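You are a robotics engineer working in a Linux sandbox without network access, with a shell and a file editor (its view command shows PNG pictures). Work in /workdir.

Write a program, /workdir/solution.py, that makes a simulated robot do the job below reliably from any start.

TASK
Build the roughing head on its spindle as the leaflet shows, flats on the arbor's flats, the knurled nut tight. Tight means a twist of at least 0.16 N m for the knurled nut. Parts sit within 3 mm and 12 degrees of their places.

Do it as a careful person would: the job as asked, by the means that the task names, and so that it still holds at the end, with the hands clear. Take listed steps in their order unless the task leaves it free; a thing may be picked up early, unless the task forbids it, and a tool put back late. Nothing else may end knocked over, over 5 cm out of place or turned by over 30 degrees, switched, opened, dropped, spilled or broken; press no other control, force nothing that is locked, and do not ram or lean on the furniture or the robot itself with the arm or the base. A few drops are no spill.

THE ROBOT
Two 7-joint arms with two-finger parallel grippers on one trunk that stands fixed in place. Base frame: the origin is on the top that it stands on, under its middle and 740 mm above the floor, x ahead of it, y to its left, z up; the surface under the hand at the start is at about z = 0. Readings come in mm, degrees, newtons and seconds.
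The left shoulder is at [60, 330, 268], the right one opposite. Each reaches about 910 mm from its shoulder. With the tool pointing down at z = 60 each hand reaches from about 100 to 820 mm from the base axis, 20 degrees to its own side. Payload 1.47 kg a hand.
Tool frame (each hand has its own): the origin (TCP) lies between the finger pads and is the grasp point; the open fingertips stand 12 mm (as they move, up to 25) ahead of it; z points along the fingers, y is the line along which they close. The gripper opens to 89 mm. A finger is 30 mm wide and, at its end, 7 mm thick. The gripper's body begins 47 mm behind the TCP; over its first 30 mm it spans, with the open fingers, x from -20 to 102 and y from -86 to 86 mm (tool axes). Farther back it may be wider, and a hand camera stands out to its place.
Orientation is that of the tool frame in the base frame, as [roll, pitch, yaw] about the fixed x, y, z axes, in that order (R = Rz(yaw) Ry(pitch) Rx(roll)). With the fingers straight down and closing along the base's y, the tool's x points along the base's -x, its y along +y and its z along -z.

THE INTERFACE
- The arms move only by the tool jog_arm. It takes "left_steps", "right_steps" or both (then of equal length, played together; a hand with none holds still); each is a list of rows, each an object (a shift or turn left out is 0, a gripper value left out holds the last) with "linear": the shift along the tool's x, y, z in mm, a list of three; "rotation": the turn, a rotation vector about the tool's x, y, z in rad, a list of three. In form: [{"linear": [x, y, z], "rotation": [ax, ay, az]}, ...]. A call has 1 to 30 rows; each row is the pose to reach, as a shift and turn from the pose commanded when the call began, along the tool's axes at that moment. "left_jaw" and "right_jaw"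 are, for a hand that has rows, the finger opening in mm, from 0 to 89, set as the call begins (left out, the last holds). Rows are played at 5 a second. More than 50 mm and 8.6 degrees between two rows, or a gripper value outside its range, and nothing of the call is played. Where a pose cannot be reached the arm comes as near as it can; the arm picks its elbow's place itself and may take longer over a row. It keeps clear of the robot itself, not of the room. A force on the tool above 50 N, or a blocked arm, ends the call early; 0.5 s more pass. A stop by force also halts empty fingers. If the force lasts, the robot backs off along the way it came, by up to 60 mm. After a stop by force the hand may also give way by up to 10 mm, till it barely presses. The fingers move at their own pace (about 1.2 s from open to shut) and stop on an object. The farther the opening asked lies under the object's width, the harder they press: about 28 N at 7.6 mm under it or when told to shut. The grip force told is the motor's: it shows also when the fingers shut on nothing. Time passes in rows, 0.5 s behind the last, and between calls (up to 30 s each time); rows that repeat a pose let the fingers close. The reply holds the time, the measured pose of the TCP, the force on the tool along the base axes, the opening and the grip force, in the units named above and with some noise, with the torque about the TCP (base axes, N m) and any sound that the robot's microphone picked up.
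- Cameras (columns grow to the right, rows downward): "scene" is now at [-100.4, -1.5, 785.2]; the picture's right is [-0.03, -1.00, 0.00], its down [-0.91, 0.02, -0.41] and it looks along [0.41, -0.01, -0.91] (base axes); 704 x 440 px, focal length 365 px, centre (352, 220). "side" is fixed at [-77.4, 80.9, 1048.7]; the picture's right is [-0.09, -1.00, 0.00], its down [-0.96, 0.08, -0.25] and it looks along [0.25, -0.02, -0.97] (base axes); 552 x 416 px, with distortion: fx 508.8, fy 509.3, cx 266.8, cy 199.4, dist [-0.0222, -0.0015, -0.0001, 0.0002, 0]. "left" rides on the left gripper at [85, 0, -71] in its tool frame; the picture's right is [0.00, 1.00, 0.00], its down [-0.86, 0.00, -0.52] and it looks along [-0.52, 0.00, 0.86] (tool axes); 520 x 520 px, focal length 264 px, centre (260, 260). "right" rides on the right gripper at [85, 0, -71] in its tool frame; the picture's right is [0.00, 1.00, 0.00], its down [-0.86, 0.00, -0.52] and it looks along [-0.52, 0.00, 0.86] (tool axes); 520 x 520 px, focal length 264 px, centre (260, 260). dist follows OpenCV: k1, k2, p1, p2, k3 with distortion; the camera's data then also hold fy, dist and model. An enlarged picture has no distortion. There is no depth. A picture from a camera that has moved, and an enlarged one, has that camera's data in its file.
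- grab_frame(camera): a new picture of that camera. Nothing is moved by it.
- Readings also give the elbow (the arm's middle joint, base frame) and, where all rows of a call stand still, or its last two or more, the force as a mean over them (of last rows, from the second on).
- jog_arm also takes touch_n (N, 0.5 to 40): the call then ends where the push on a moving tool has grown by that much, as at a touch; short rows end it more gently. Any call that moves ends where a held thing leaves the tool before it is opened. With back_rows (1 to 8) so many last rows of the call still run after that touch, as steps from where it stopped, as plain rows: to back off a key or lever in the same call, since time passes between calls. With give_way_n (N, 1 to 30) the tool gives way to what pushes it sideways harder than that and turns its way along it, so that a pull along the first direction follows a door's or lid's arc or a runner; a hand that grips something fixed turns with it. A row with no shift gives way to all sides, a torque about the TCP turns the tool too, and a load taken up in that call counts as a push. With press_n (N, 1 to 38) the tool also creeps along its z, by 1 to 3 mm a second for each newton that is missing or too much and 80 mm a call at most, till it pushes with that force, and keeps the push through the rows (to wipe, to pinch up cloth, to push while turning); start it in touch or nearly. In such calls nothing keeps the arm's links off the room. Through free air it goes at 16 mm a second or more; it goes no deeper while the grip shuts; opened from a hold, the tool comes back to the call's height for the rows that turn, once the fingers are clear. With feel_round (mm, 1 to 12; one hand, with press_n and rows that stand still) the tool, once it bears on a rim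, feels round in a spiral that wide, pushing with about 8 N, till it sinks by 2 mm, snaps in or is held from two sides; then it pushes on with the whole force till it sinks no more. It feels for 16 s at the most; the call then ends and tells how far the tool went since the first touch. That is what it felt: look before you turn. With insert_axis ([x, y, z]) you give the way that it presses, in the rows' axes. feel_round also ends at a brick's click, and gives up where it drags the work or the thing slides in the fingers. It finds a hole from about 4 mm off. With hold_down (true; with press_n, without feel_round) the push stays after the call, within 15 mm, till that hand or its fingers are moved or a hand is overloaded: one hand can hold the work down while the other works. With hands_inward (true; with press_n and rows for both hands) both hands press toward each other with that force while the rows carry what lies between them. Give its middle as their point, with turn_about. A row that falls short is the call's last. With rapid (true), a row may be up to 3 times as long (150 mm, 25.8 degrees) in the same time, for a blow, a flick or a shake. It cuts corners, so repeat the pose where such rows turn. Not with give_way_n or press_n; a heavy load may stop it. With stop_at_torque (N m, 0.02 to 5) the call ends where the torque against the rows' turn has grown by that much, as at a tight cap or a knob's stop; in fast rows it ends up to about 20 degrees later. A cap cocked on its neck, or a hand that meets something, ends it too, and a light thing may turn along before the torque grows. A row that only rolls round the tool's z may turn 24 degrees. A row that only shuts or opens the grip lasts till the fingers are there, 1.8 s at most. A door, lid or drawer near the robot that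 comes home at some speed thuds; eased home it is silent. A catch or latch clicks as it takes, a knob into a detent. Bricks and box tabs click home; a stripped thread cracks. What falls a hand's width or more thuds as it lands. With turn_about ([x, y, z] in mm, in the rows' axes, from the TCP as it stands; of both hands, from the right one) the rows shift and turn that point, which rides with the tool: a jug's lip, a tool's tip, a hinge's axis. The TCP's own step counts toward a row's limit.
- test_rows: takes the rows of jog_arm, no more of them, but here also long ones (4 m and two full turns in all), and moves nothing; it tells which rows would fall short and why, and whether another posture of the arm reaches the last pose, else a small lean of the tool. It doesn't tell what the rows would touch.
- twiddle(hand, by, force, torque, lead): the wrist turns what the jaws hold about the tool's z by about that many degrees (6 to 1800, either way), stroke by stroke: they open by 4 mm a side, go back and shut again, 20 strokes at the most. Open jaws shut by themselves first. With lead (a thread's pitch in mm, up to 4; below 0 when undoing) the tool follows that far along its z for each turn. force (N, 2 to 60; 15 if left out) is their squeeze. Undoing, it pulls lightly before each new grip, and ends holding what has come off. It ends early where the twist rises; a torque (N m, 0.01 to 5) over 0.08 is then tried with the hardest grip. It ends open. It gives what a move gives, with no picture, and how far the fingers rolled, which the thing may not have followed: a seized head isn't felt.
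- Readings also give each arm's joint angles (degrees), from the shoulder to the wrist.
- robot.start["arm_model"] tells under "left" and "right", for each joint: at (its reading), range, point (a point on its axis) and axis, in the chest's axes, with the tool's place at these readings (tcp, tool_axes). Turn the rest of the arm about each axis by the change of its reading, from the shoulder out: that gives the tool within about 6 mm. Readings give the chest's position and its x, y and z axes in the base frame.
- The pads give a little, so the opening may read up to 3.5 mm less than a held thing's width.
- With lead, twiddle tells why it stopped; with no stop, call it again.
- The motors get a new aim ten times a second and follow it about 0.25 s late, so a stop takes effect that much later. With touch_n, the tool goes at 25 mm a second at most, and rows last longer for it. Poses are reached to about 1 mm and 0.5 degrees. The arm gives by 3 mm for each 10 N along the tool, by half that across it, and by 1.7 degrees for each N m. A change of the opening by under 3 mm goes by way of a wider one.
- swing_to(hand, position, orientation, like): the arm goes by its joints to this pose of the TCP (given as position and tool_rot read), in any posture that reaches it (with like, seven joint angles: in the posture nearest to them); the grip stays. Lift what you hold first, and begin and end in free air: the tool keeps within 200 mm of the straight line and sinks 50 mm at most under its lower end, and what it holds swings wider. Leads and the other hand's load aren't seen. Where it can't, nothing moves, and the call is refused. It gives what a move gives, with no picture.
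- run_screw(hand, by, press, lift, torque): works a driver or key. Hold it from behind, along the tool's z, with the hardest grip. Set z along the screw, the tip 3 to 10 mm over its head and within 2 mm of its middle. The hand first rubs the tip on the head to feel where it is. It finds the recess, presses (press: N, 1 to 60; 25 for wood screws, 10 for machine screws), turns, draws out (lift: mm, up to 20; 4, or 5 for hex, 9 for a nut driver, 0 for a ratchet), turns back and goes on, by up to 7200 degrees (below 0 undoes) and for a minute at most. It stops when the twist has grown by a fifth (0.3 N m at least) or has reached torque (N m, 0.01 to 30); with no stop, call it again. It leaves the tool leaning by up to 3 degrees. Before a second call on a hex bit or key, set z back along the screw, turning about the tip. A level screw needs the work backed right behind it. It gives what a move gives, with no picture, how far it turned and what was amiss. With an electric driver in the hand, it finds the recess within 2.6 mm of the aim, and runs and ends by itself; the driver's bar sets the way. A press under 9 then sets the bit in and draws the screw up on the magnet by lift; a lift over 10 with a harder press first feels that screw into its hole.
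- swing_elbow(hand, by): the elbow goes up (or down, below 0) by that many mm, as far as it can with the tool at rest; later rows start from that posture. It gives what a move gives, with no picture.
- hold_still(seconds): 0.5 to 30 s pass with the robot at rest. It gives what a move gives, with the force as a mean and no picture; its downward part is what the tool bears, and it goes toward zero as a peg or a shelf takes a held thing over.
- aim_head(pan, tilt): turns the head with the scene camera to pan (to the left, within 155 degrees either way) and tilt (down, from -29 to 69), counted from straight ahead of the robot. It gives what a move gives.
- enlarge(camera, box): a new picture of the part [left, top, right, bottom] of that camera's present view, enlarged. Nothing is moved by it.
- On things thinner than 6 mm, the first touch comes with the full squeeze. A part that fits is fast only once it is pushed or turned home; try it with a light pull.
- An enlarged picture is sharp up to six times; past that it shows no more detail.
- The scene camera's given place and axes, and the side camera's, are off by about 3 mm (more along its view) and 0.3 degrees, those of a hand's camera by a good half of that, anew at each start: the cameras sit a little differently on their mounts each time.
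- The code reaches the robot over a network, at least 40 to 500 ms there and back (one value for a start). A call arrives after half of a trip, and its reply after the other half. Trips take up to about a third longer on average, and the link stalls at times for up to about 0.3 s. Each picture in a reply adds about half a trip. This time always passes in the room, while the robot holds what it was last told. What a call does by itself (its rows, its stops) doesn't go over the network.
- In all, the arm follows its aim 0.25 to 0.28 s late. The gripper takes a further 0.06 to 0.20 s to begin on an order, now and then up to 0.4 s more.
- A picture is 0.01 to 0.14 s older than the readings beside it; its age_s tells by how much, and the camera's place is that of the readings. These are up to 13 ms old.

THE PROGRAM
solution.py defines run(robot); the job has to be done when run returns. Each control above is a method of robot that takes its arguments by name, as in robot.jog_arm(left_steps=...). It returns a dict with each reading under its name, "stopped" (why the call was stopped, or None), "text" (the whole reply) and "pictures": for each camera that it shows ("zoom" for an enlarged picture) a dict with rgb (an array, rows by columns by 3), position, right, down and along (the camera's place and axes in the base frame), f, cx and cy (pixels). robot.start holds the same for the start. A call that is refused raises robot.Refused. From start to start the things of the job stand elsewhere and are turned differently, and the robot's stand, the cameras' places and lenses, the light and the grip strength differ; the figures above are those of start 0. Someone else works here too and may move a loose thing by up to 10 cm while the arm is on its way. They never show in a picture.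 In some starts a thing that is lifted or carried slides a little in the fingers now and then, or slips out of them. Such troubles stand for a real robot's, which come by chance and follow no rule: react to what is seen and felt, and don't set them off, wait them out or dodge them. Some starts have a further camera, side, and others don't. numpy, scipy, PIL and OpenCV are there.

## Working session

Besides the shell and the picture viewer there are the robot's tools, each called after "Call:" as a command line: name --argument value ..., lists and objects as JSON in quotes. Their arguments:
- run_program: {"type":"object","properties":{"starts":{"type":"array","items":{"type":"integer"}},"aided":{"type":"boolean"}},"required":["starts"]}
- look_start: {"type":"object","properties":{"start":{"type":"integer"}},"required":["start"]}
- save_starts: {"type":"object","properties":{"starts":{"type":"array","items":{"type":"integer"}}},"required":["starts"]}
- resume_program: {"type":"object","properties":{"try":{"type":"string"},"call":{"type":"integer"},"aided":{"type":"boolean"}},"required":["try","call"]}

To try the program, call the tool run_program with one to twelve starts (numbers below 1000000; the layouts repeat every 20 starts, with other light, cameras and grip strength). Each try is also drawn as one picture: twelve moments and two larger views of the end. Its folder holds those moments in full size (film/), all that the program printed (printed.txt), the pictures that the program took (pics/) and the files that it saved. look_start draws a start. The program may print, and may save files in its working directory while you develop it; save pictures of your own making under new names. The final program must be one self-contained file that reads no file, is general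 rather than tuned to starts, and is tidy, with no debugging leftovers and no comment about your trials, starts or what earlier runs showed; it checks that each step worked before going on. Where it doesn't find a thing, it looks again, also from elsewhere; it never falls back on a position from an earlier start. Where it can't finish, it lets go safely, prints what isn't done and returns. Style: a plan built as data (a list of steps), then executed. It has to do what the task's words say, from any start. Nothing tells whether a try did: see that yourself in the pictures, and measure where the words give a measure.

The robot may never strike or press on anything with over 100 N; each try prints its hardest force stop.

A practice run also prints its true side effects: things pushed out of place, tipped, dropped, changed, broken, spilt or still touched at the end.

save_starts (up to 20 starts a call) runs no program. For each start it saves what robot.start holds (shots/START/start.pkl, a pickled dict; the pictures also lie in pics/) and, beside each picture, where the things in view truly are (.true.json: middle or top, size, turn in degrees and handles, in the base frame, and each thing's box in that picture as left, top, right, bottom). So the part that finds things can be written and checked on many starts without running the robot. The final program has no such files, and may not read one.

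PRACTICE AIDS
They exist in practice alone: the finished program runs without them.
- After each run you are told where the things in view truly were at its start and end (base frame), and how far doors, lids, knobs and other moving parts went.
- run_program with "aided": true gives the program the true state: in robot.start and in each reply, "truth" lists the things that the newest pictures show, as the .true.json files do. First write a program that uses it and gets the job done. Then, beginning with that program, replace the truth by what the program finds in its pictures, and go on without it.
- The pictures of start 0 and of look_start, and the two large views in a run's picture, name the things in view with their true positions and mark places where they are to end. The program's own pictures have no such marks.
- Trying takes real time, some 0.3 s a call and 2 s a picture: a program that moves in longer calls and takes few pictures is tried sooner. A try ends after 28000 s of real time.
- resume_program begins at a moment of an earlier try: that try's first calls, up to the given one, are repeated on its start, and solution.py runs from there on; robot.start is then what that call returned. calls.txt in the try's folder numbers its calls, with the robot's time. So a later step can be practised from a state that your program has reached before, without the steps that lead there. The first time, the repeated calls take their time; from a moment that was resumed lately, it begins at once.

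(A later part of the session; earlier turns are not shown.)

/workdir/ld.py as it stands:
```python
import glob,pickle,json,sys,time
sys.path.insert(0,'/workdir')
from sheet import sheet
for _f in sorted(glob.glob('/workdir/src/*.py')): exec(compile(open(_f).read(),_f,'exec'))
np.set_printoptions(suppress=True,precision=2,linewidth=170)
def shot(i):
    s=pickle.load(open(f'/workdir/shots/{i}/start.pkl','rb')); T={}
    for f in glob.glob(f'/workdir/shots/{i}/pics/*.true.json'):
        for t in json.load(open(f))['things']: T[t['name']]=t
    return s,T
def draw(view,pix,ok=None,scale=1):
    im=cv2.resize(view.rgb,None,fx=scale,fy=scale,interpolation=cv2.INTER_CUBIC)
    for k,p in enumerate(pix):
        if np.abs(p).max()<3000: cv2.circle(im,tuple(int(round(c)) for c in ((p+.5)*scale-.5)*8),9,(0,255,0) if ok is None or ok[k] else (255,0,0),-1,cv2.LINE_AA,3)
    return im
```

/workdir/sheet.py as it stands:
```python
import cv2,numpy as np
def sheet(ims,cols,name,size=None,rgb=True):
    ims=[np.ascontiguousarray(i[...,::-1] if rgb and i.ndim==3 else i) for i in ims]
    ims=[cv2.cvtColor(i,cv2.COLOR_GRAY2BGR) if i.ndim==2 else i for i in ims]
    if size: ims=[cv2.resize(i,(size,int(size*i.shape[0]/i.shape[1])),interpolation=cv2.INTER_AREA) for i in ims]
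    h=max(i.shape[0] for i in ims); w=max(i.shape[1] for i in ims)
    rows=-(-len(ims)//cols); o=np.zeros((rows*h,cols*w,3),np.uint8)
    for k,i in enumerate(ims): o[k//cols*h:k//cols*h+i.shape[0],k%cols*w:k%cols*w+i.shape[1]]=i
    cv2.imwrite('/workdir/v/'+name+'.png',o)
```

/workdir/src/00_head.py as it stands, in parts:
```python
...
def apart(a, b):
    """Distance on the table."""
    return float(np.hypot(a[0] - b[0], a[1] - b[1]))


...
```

View /workdir/v/a.png

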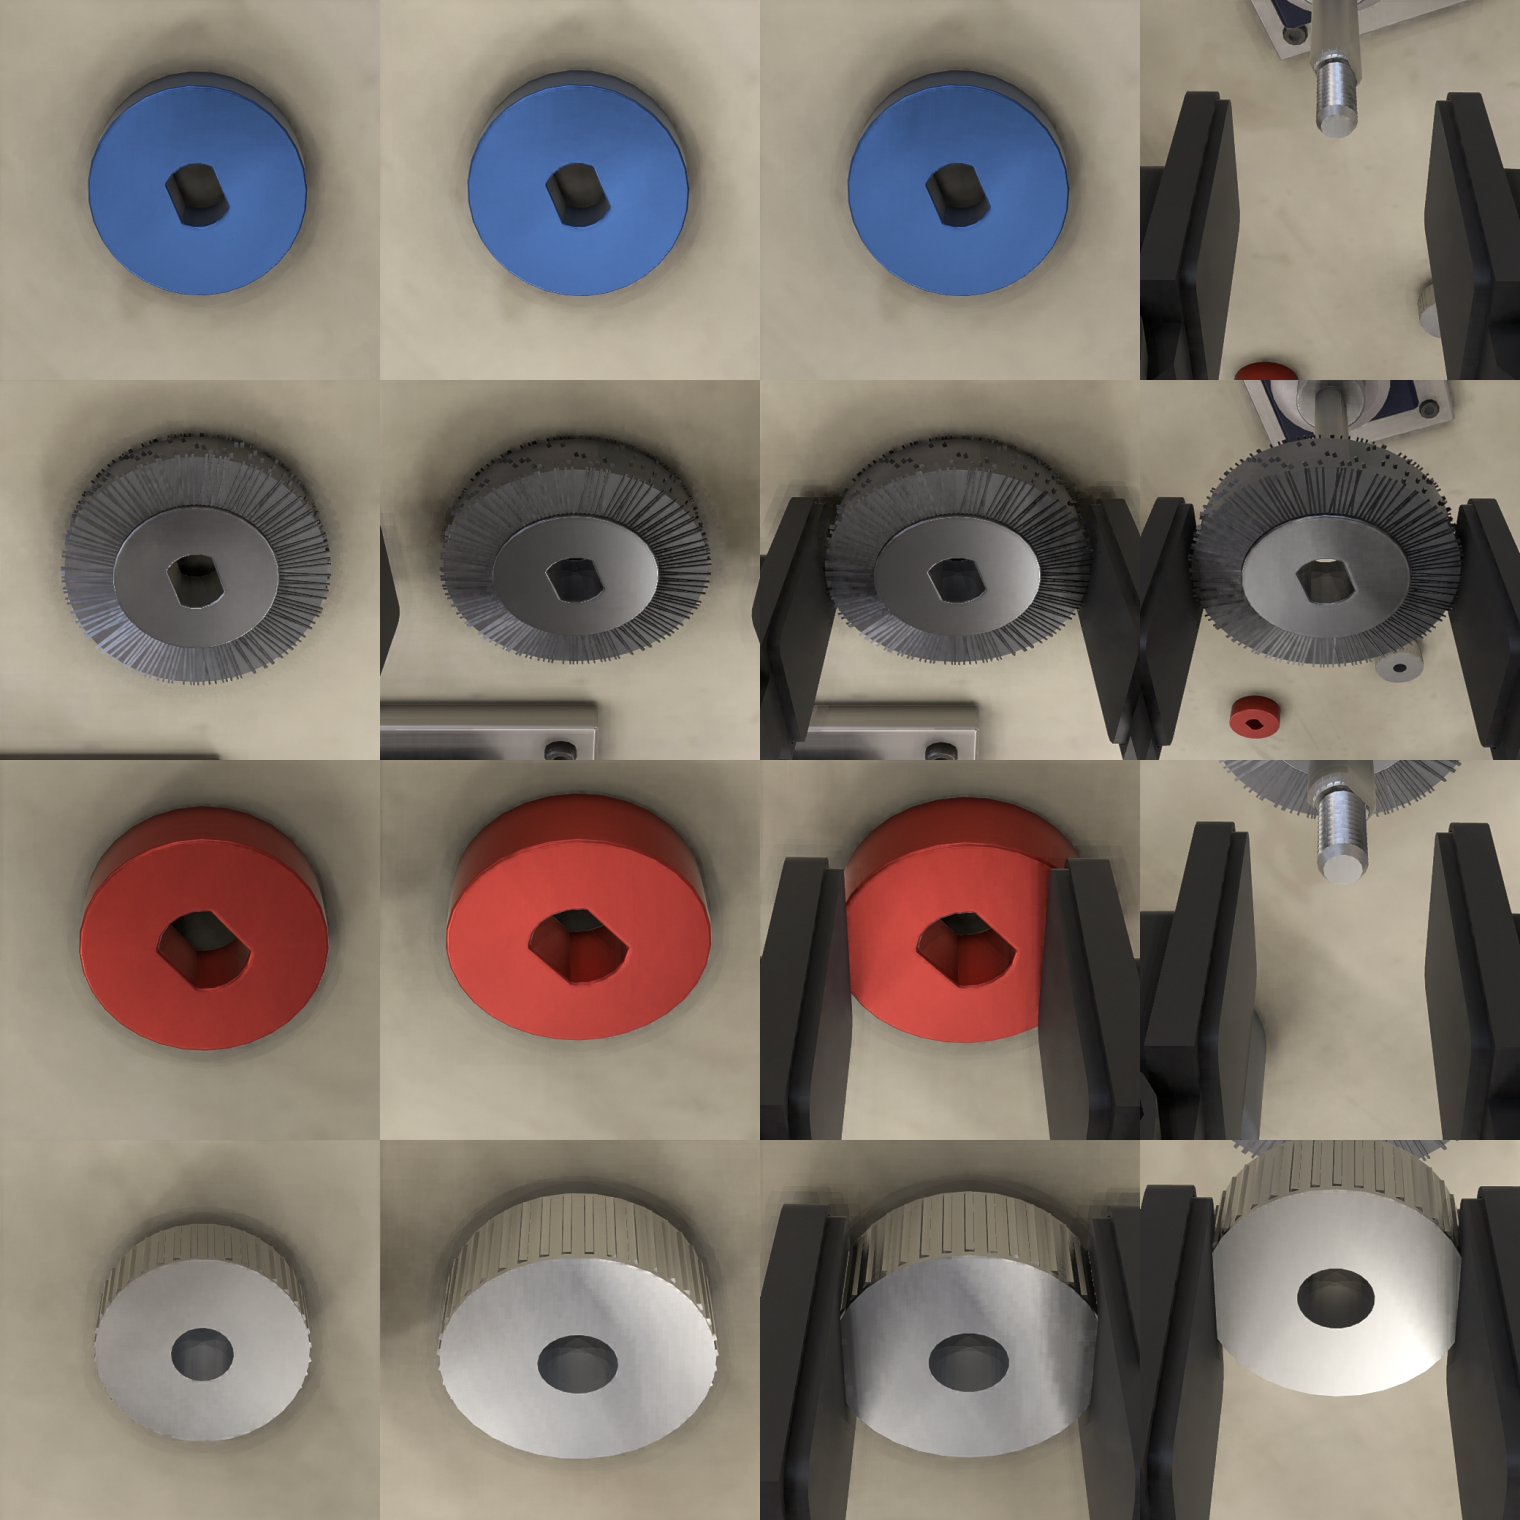

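View /workdir/v/b.png

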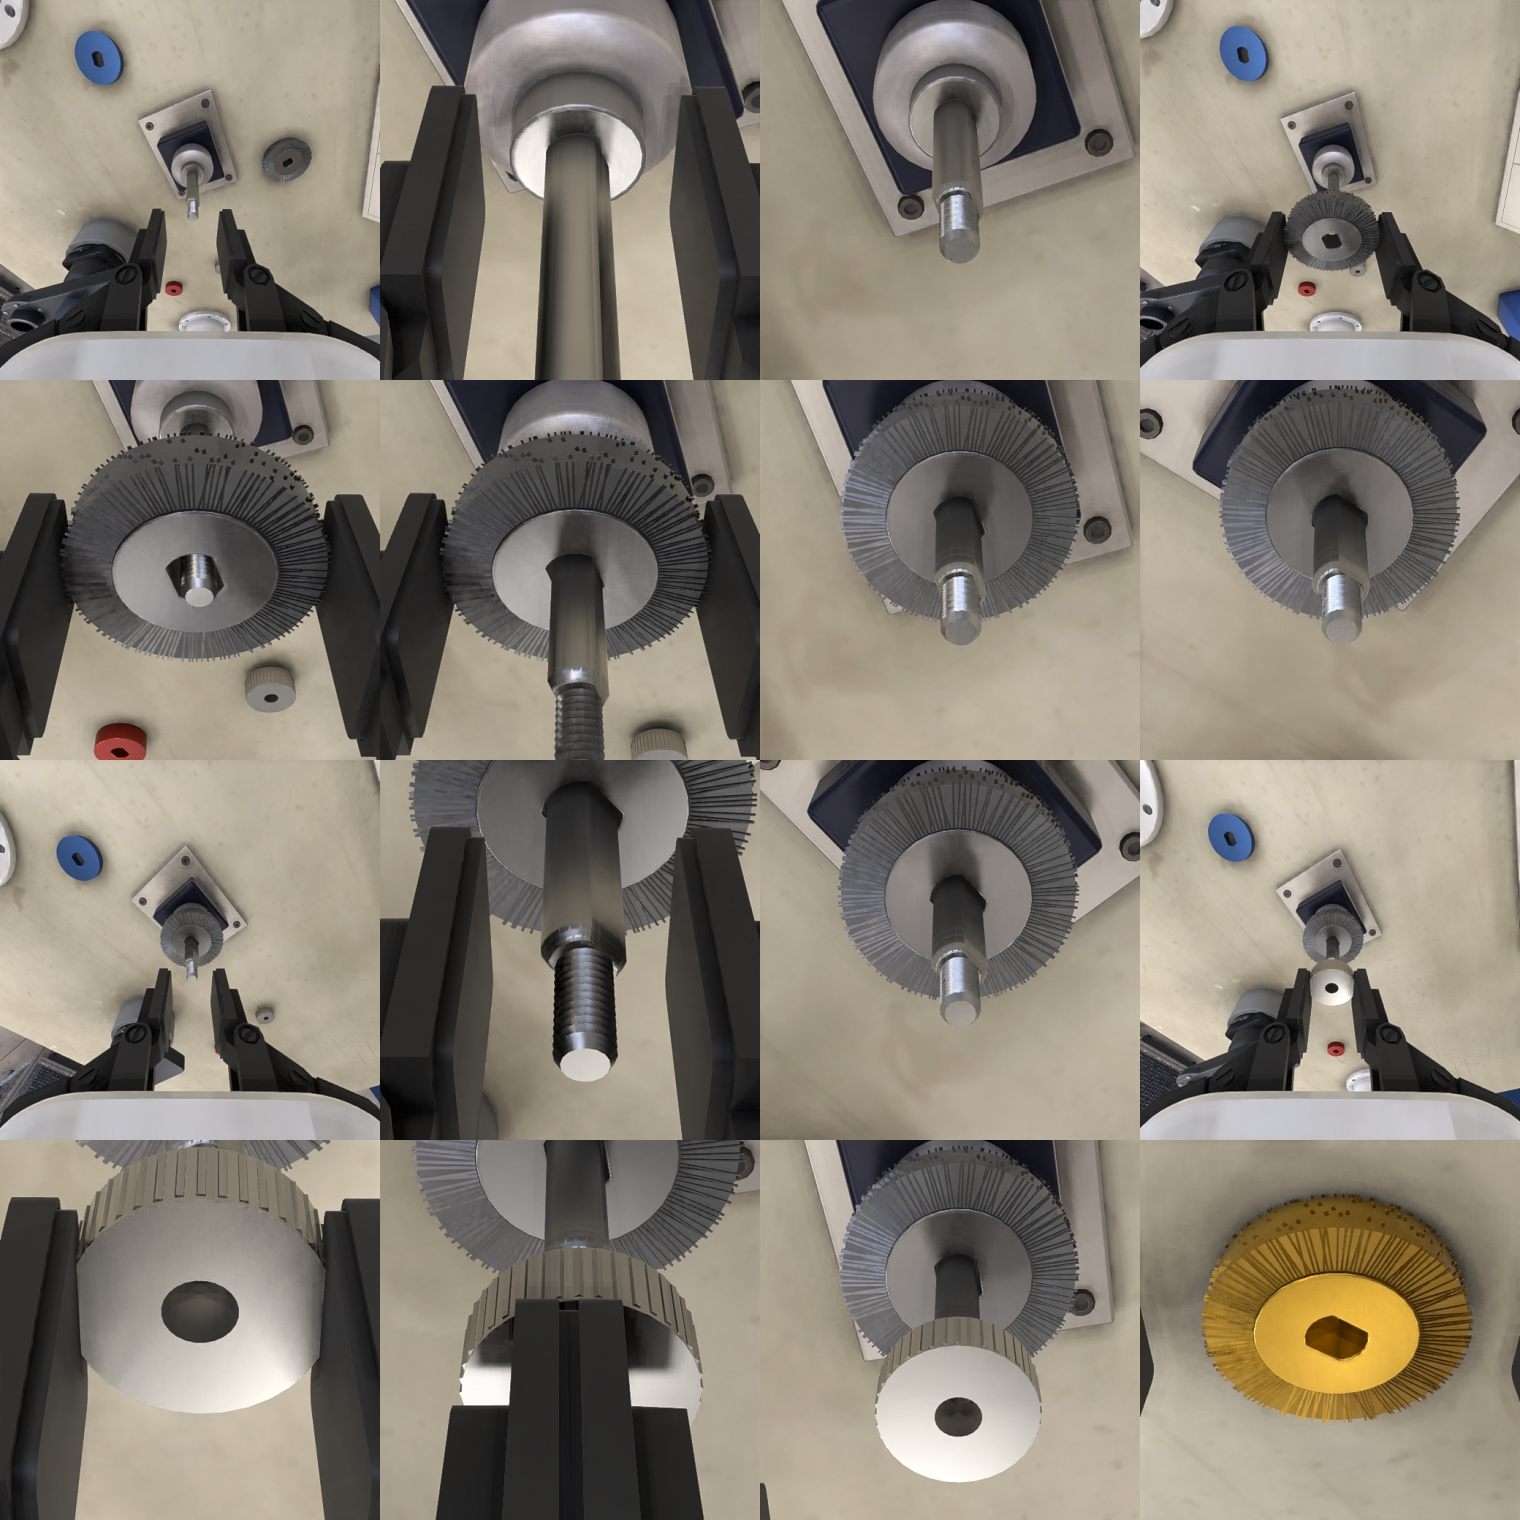

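```bash
cd /workdir; cat solution.py; cut -c1-220 runs/008_start0/printed.txt | head -70; python - <<'E'
from ld import *
for i in range(20):
    s,T=shot(i); o=[]
    for n,t in T.items():
        if n=='leaflet': continue
        c=t['centre']; r=min(apart(c,(60,330)),apart(c,(60,-330)))
        if r<240 or apart(c,(0,0))<200: o.append('%s(%d,%d) r%d t%d'%(n[:5],c[0],c[1],r,apart(c,(0,0))))
    print(i,len(T),*o)
print(s['arm_model']['left'])
E
```

```text
import numpy as np, pickle
from scipy.spatial.transform import Rotation as Rot
def pose(r,h):
    return np.array(r[h+'_position'],float), Rot.from_euler('xyz',r[h+'_tool_rot'],degrees=True).as_matrix()
def down(yaw):
    a=np.radians(yaw); x=np.array([np.cos(a),np.sin(a),0]); z=np.array([0,0,-1.]); return np.c_[x,np.cross(z,x),z]
def proj(c,P):
    d=np.asarray(P,float)-c['position']; z=d@c['along']
    return np.stack([c['cx']+c['f']*(d@c['right'])/z, c['cy']+c['f']*(d@c['down'])/z],-1)
def back(c,uv,z):
    uv=np.asarray(uv,float)
    d=np.array(c['along'])+np.multiply.outer((uv[...,0]-c['cx'])/c['f'],c['right'])+np.multiply.outer((uv[...,1]-c['cy'])/c['f'],c['down'])
    return c['position']+d*((z-c['position'][2])/d[...,2])[...,None]
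class A:
    def __init__(s,robot):
        s.robot=robot; s.r=robot.start; s.log=[]; s.cmd={h:pose(s.r,h) for h in ('left','right')}
    def rows(s,h,p,R,step=40,ang=7):
        p0,R0=s.cmd[h]; d=R0.T@(np.array(p)-p0); w=Rot.from_matrix(R0.T@R).as_rotvec()
        n=int(max(1,np.ceil(np.linalg.norm(d)/step),np.ceil(np.degrees(np.linalg.norm(w))/ang)))
        return [dict(linear=(d*k/n).tolist(),rotation=(w*k/n).tolist()) for k in range(1,n+1)]
    def go(s,h,p,R,jaw=None,step=40,ang=7,**kw):
        rows=s.rows(h,p,R,step,ang)
        if jaw is not None: kw[h+'_jaw']=jaw
        if len(rows)>30:
            s.jog(h,rows[:30],**kw); return s.go(h,p,R,jaw,step,ang)
        s.jog(h,rows,**kw)
        p1,R1=pose(s.r,h); print('go',np.round(p,1),'err',np.round(p1-p,2),np.round(np.degrees(Rot.from_matrix(R1@R.T).as_rotvec()),2),s.r['stopped'],s.r[h+'_ft_force'],s.r[h+'_opening'],s.r[h+'_joint angles'])
        return s.r
    def jog(s,h,rows,**kw):
        s.r=s.robot.jog_arm(**{h+'_steps':rows},**kw)
        p,R=s.cmd[h]; p1=p+R@rows[-1].get('linear',[0,0,0]); R1=R@Rot.from_rotvec(rows[-1].get('rotation',[0,0,0])).as_matrix()
        pm,Rm=pose(s.r,h)
        if s.r['stopped'] or np.linalg.norm(pm-p1)>4:
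            ax=p1-p
            if s.r['stopped'] and 'row\'s line' in s.r['stopped'] and np.linalg.norm(ax)>0: ax/=np.linalg.norm(ax); p1=p+ax*(ax@(pm-p)); R1=R
            else: p1,R1=pm,Rm
        s.cmd[h]=(p1,R1); return s.r
    def show(s,h,t):
        r=s.r; print(t,r[h+'_position'],r[h+'_tool_rot'],r[h+'_ft_force'],r[h+'_torque'],r[h+'_opening'],r[h+'_gripper_force'],(r['stopped'] or '')[:60],r['time'],[l for l in r['text'].split('\n') if not l.startswith(('time','left','right','chest','head','stopped'))])
    def cam(s,h):
        p,R=pose(s.r,h)
        return dict(position=p+R@[85,0,-71],right=R@[0,1,0],down=R@[-.8567,0,-.5158],along=R@[-.5158,0,.8567],f=s.robot.start['pictures'][h]['f'],cx=260,cy=260)
    def zoom(s,h,P,mm,tag=''):
        c=s.cam(h); u,v=proj(c,P); r=max(43.4,mm*c['f']/((np.array(P)-c['position'])@c['along']))
        r=min(r,259); u=np.clip(u,r,519-r); v=np.clip(v,r,519-r)
        z=s.robot.enlarge(camera=h,box=[int(u-r),int(v-r),int(u-r)+int(2*r+1),int(v-r)+int(2*r+1)])
        pic=z['pictures']['zoom']; s.log.append(dict(tag=tag,pic=pic,hand=h,pose=pose(s.r,h),opening=s.r[h+'_opening'],truth=z.get('truth'))); return pic
    def save(s,name='log.pkl'):
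        pickle.dump(s.log,open(name,'wb'))
def wrap(a,p=360): return (a+p/2)%p-p/2
def run(robot):
    a=A(robot)
    def swing(h,az,r,z,rel,like):
        sg=1 if h=='left' else -1
        p=np.array([60+r*np.cos(np.radians(az)),sg*330+r*np.sin(np.radians(az)),z]); R=down(az+rel)
        try:
            a.r=robot.swing_to(hand=h,position=p.tolist(),orientation=Rot.from_matrix(R).as_euler('xyz',degrees=True).tolist(),like=like); a.cmd[h]=(p,R); a.show(h,'swing'); print(a.r[h+'_joint angles'],a.r[h+'_elbow'])
        except robot.Refused as e: print('REF',e)
    pts=[(51,-160),(88,-201),(140,-239),(183,-317),(230,-375),(95,-173),(193,-254),(246,-321),(305,-207),(190,101)]
    swing('left',0,280,400,0,[0,-36,0,120,0,95,0])
    swing('right',20,280,400,0,[20,-36,0,120,0,95,0])
    h='right'; sg=-1
    for fl in (1,-1):
        swing(h,40,260,230,0,[40+10*fl,-15,0,130,fl*150,-70,-fl*140])
        for P in pts:
            az=np.degrees(np.arctan2(P[1]-sg*330,P[0]-60))
            for rel in (-120,-90,-60,-40,-20,0,20,40,60,90,120):
                p0,R0=a.cmd[h]; y0=40; y1=y0+wrap(az-y0)+rel
                way=[(p0+(np.array([*P,200])-p0)*k/4,down(y0+(y1-y0)*k/4)) for k in range(1,5)]+[(np.array([*P,z]),down(y1)) for z in (100,25)]
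                rows=[dict(linear=(R0.T@(p-p0)).tolist(),rotation=Rot.from_matrix(R0.T@R).as_rotvec().tolist()) for p,R in way]
                try: t=robot.test_rows(**{h+'_steps':rows})['text']
                except robot.Refused as e: t='REF '+str(e)
                print('T',h+str(fl),P,rel,round(wrap(y1)),t)
        for P in ((88,-201),(183,-317)):
            az=np.degrees(np.arctan2(P[1]-sg*330,P[0]-60))
            for z in (200,100,30,200): a.go(h,[*P,z],down(az-15*fl),jaw=70)
        a.go(h,[259,-163,230],down(40))
swing [339.8, 330.0, 399.9] [-179.9, 0.0, 0.2] [-0.5, 0.3, 0.6] [0.01, 0.0, 0.04] 88.9 0.0  3.7 []
[0.3, -36.0, -0.1, 120.3, -0.2, 95.6, 0.4] [-69.7, 330.6, 536.3]
swing [322.9, -234.5, 400.2] [179.9, -0.1, 19.9] [0.8, 0.1, -0.1] [0.0, 0.02, -0.01] 88.9 0.1  7.1 []
[19.0, -36.1, 0.6, 120.4, 0.3, 95.6, -0.3] [-62.0, -373.7, 535.2]
swing [259.4, -162.5, 229.5] [179.9, -0.2, 40.1] [-1.1, -0.4, -0.3] [-0.04, -0.02, -0.02] 88.9 0.0  11.9 []
[124.3, -34.4, -59.1, 131.2, 148.9, -71.0, -138.7] [176.7, -425.1, 525.7]
T right1 (51, -160) -120 -27 every row is in reach
T right1 (51, -160) -90 3 every row is in reach
T right1 (51, -160) -60 33 every row is in reach
T right1 (51, -160) -40 53 every row is in reach
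T right1 (51, -160) -20 73 every row is in reach
T right1 (51, -160) 0 93 every row is in reach
T right1 (51, -160) 20 113 every row is in reach
T right1 (51, -160) 40 133 right hand would fall short: row 6 (row 6: joint 1, 7 at its end (1 is at the shoulder); short by 6.0 mm and 0.0 degrees; another posture of the arm reaches the last pose)
T right1 (51, -160) 60 153 right hand would fall short: row 6 (row 6: joint 1, 7 at its end (1 is at the shoulder); short by 47.0 mm and 0.0 degrees; another posture of the arm reaches the last pose)
T right1 (51, -160) 90 -177 right hand would fall short: row 4, 5, 6 (row 4: joint 1, 7 at its end (1 is at the shoulder); short by 44.0 mm and 30.0 degrees; another posture of the arm reaches the last pose)
T right1 (51, -160) 120 -147 right hand would fall short: row 3, 4, 5, 6 (row 3: joint 1, 6, 7 at its end (1 is at the shoulder); short by 24.0 mm and 20.0 degrees; another posture of the arm reaches the last pose)
T right1 (88, -201) -120 -42 right hand would fall short: row 3, 4, 5, 6 (row 3: the arm would meet the robot's body; short by 11.0 mm and 5.0 degrees; no clear posture reaches the last pose from here; it does with the t
T right1 (88, -201) -90 -12 right hand would fall short: row 4, 5, 6 (row 4: the arm would meet the robot's body; short by 40.0 mm and 12.0 degrees; no clear posture reaches the last pose from here; it does with the tool
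T right1 (88, -201) -60 18 right hand would fall short: row 4, 5, 6 (row 4: the arm would meet the robot's body; short by 10.0 mm and 1.0 degrees; no clear posture reaches the last pose from here; it does with the tool t
T right1 (88, -201) -40 38 every row is in reach
T right1 (88, -201) -20 58 every row is in reach
T right1 (88, -201) 0 78 every row is in reach
T right1 (88, -201) 20 98 every row is in reach
T right1 (88, -201) 40 118 every row is in reach
T right1 (88, -201) 60 138 right hand would fall short: row 4, 5, 6 (row 4: the arm would meet the robot's body; short by 20.0 mm and 11.0 degrees; no clear posture reaches the last pose from here; it does with the tool 
T right1 (88, -201) 90 168 right hand would fall short: row 4, 5, 6 (row 4: the arm would meet the robot's body; short by 45.0 mm and 32.0 degrees; no clear posture reaches the last pose from here; it does with the tool 
T right1 (88, -201) 120 -162 right hand would fall short: row 3, 4, 5, 6 (row 3: joint 6, 7 at its end (1 is at the shoulder); short by 15.0 mm and 16.0 degrees; no clear posture reaches the last pose from here; it does 
T right1 (140, -239) -120 -71 right hand would fall short: row 3, 4, 5, 6 (row 3: the arm would meet the robot's body; short by 9.0 mm and 7.0 degrees; no clear posture reaches the last pose from here)
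T right1 (140, -239) -90 -41 right hand would fall short: row 4, 5, 6 (row 4: the arm would meet the robot's body; short by 34.0 mm and 20.0 degrees; no clear posture reaches the last pose from here)
T right1 (140, -239) -60 -11 right hand would fall short: row 4, 5, 6 (row 4: the arm would meet the robot's body; short by 11.0 mm and 4.0 degrees; no clear posture reaches the last pose from here)
T right1 (140, -239) -40 9 right hand would fall short: row 5, 6 (row 5: the arm would meet the robot's body; short by 5.0 mm and 0.0 degrees; no clear posture reaches the last pose from here; it does with the tool turne
T right1 (140, -239) -20 29 right hand would fall short: row 4, 5, 6 (row 4: the arm would meet the robot's body; short by 14.0 mm and 1.0 degrees; no clear posture reaches the last pose from here; it does with the tool 
T right1 (140, -239) 0 49 right hand would fall short: row 4, 5, 6 (row 4: the arm would meet the robot's body; short by 11.0 mm and 1.0 degrees; no clear posture reaches the last pose from here; it does with the tool tu
T right1 (140, -239) 20 69 right hand would fall short: row 4, 5, 6 (row 4: the arm would meet the robot's body; short by 11.0 mm and 2.0 degrees; no clear posture reaches the last pose from here; it does with the tool t
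T right1 (140, -239) 40 89 every row is in reach
T right1 (140, -239) 60 109 right hand would fall short: row 4, 5, 6 (row 4: the arm would meet the robot's body; short by 17.0 mm and 8.0 degrees; no clear posture reaches the last pose from here)
T right1 (140, -239) 90 139 right hand would fall short: row 4, 5, 6 (row 4: the arm would meet the robot's body; short by 35.0 mm and 23.0 degrees; no clear posture reaches the last pose from here)
T right1 (140, -239) 120 169 right hand would fall short: row 3, 4, 5, 6 (row 3: joint 6, 7 at its end (1 is at the shoulder); short by 7.0 mm and 8.0 degrees; no clear posture reaches the last pose from here)
T right1 (183, -317) -120 -114 right hand would fall short: row 3, 4, 5, 6 (row 3: the arm would meet the robot's body; short by 13.0 mm and 12.0 degrees; no clear posture reaches the last pose from here)
T right1 (183, -317) -90 -84 right hand would fall short: row 3, 4, 5, 6 (row 3: the arm would meet the robot's body; short by 5.0 mm and 4.0 degrees; no clear posture reaches the last pose from here)
T right1 (183, -317) -60 -54 right hand would fall short: row 4, 5, 6 (row 4: the arm would meet the robot's body; short by 20.0 mm and 11.0 degrees; no clear posture reaches the last pose from here)
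T right1 (183, -317) -40 -34 right hand would fall short: row 6 (row 6: the arm would meet the robot's body; short by 53.0 mm and 0.0 degrees; no clear posture reaches the last pose from here; it does with the tool turne
T right1 (183, -317) -20 -14 right hand would fall short: row 4, 5, 6 (row 4: the arm would meet the robot's body; short by 15.0 mm and 5.0 degrees; no clear posture reaches the last pose from here; it does with the tool
T right1 (183, -317) 0 6 right hand would fall short: row 4, 5, 6 (row 4: the arm would meet the robot's body; short by 10.0 mm and 2.0 degrees; no clear posture reaches the last pose from here; it does with the tool tur
T right1 (183, -317) 20 26 right hand would fall short: row 4, 5, 6 (row 4: the arm would meet the robot's body; short by 10.0 mm and 1.0 degrees; no clear posture reaches the last pose from here; it does with the tool t
T right1 (183, -317) 40 46 right hand would fall short: row 5, 6 (row 5: the arm would meet the robot's body; short by 56.0 mm and 0.0 degrees; no clear posture reaches the last pose from here; it does with the tool turn
T right1 (183, -317) 60 66 right hand would fall short: row 4, 5, 6 (row 4: the arm would meet the robot's body; short by 17.0 mm and 2.0 degrees; no clear posture reaches the last pose from here)
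T right1 (183, -317) 90 96 right hand would fall short: row 4, 5, 6 (row 4: the arm would meet the robot's body; short by 41.0 mm and 14.0 degrees; no clear posture reaches the last pose from here)
T right1 (183, -317) 120 126 right hand would fall short: row 3, 4, 5, 6 (row 3: the arm would meet the robot's body; short by 8.0 mm and 4.0 degrees; no clear posture reaches the last pose from here)
T right1 (230, -375) -120 -135 every row is in reach
T right1 (230, -375) -90 -105 every row is in reach
T right1 (230, -375) -60 -75 every row is in reach
T right1 (230, -375) -40 -55 every row is in reach
T right1 (230, -375) -20 -35 every row is in reach
T right1 (230, -375) 0 -15 every row is in reach
T right1 (230, -375) 20 5 every row is in reach
T right1 (230, -375) 40 25 every row is in reach
T right1 (230, -375) 60 45 every row is in reach
T right1 (230, -375) 90 75 right hand would fall short: row 4, 5 (row 4: joint 6, 7 at its end (1 is at the shoulder); short by 14.0 mm and 2.0 degrees; another posture of the arm reaches the last pose)
T right1 (230, -375) 120 105 right hand would fall short: row 3, 4, 5, 6 (row 3: joint 6, 7 at its end (1 is at the shoulder); short by 7.0 mm and 2.0 degrees; another posture of the arm reaches the last pose)
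T right1 (95, -173) -120 -43 every row is in reach
T right1 (95, -173) -90 -13 every row is in reach
T right1 (95, -173) -60 17 every row is in reach
T right1 (95, -173) -40 37 every row is in reach
T right1 (95, -173) -20 57 every row is in reach
T right1 (95, -173) 0 77 every row is in reach
T right1 (95, -173) 20 97 every row is in reach
T right1 (95, -173) 40 117 every row is in reach
T right1 (95, -173) 60 137 every row is in reach
0 6 back (139,224) r132 t263 brass(275,293) r218 t401 front(51,-160) r170 t167 knurl(166,-123) r232 t206
1 7 back (88,-201) r132 t219 brass(179,22) r330 t180 front(237,-293) r180 t376 knurl(144,-125) r221 t190
2 7 brass(164,-134) r221 t211
3 7 back (177,-43) r309 t182 steel(183,-317) r123 t366 front(222,-194) r211 t294
4 7 back (149,-177) r177 t231 steel(53,-113) r217 t124 knurl(230,-375) r175 t439
5 7 steel(190,14) r341 t190 front(185,-159) r211 t243 knurl(258,-324) r198 t414
6 7 brass(172,251) r137 t304 front(264,310) r204 t407
7 7 steel(175,-212) r164 t274
8 7 steel(140,-239) r121 t276 front(132,-130) r212 t185
9 7 brass(136,2) r336 t136 front(95,-173) r160 t197
10 6 steel(297,312) r237 t430 knurl(95,193) r141 t215
11 7 back (105,124) r210 t162 steel(171,-34) r316 t174 front(151,-200) r158 t250 knurl(253,-367) r196 t445
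12 7 knurl(205,-204) r192 t289
13 6 steel(159,-139) r215 t211 front(259,-285) r204 t385
14 6 back (185,131) r235 t226 front(66,-160) r170 t173 knurl(164,35) r312 t167
15 6 brass(250,-203) r228 t322 front(246,-321) r186 t404
16 6 brass(193,-254) r153 t319
17 7 back (129,-135) r206 t186 steel(243,-307) r184 t391
18 6 steel(251,314) r191 t401 brass(165,213) r157 t269
19 6 knurl(199,-203) r188 t284
{'at': [35.74, 12.25, 7.05, 86.47, -1.51, 81.37, -137.14], 'range': [[-175.0, 175.0], [-116.0, 118.0], [-175.0, 175.0], [-3.0, 181.0], [-175.0, 175.0], [-95.0, 178.0], [-175.0, 175.0]], 'point': [[60.0, 330.0, 0.0], [60.0, 330.0, 0.0], [110.5, 293.7, 286.4], [148.0, 258.7, 275.3], [406.1, 22.0, 300.5], [406.1, 22.0, 300.5], [461.8, -29.7, 203.5]], 'axis': [[0.0, 0.0, -1.0], [0.5841, 0.8117, 0.0], [-0.1722, 0.1239, -0.9772], [0.6771, 0.7354, -0.0261], [-0.7247, 0.6725, 0.1501], [0.6803, 0.733, 0.0001], [-0.0001, 0.0, 1.0]], 'slides': [False, False, False, False, False, False, False], 'tcp': [461.9, -29.7, 53.7], 'tool_axes': [[-1.0, 0.0, -0.0001], [0.0, 1.0, 0.0], [0.0001, 0.0, -1.0]]}
```

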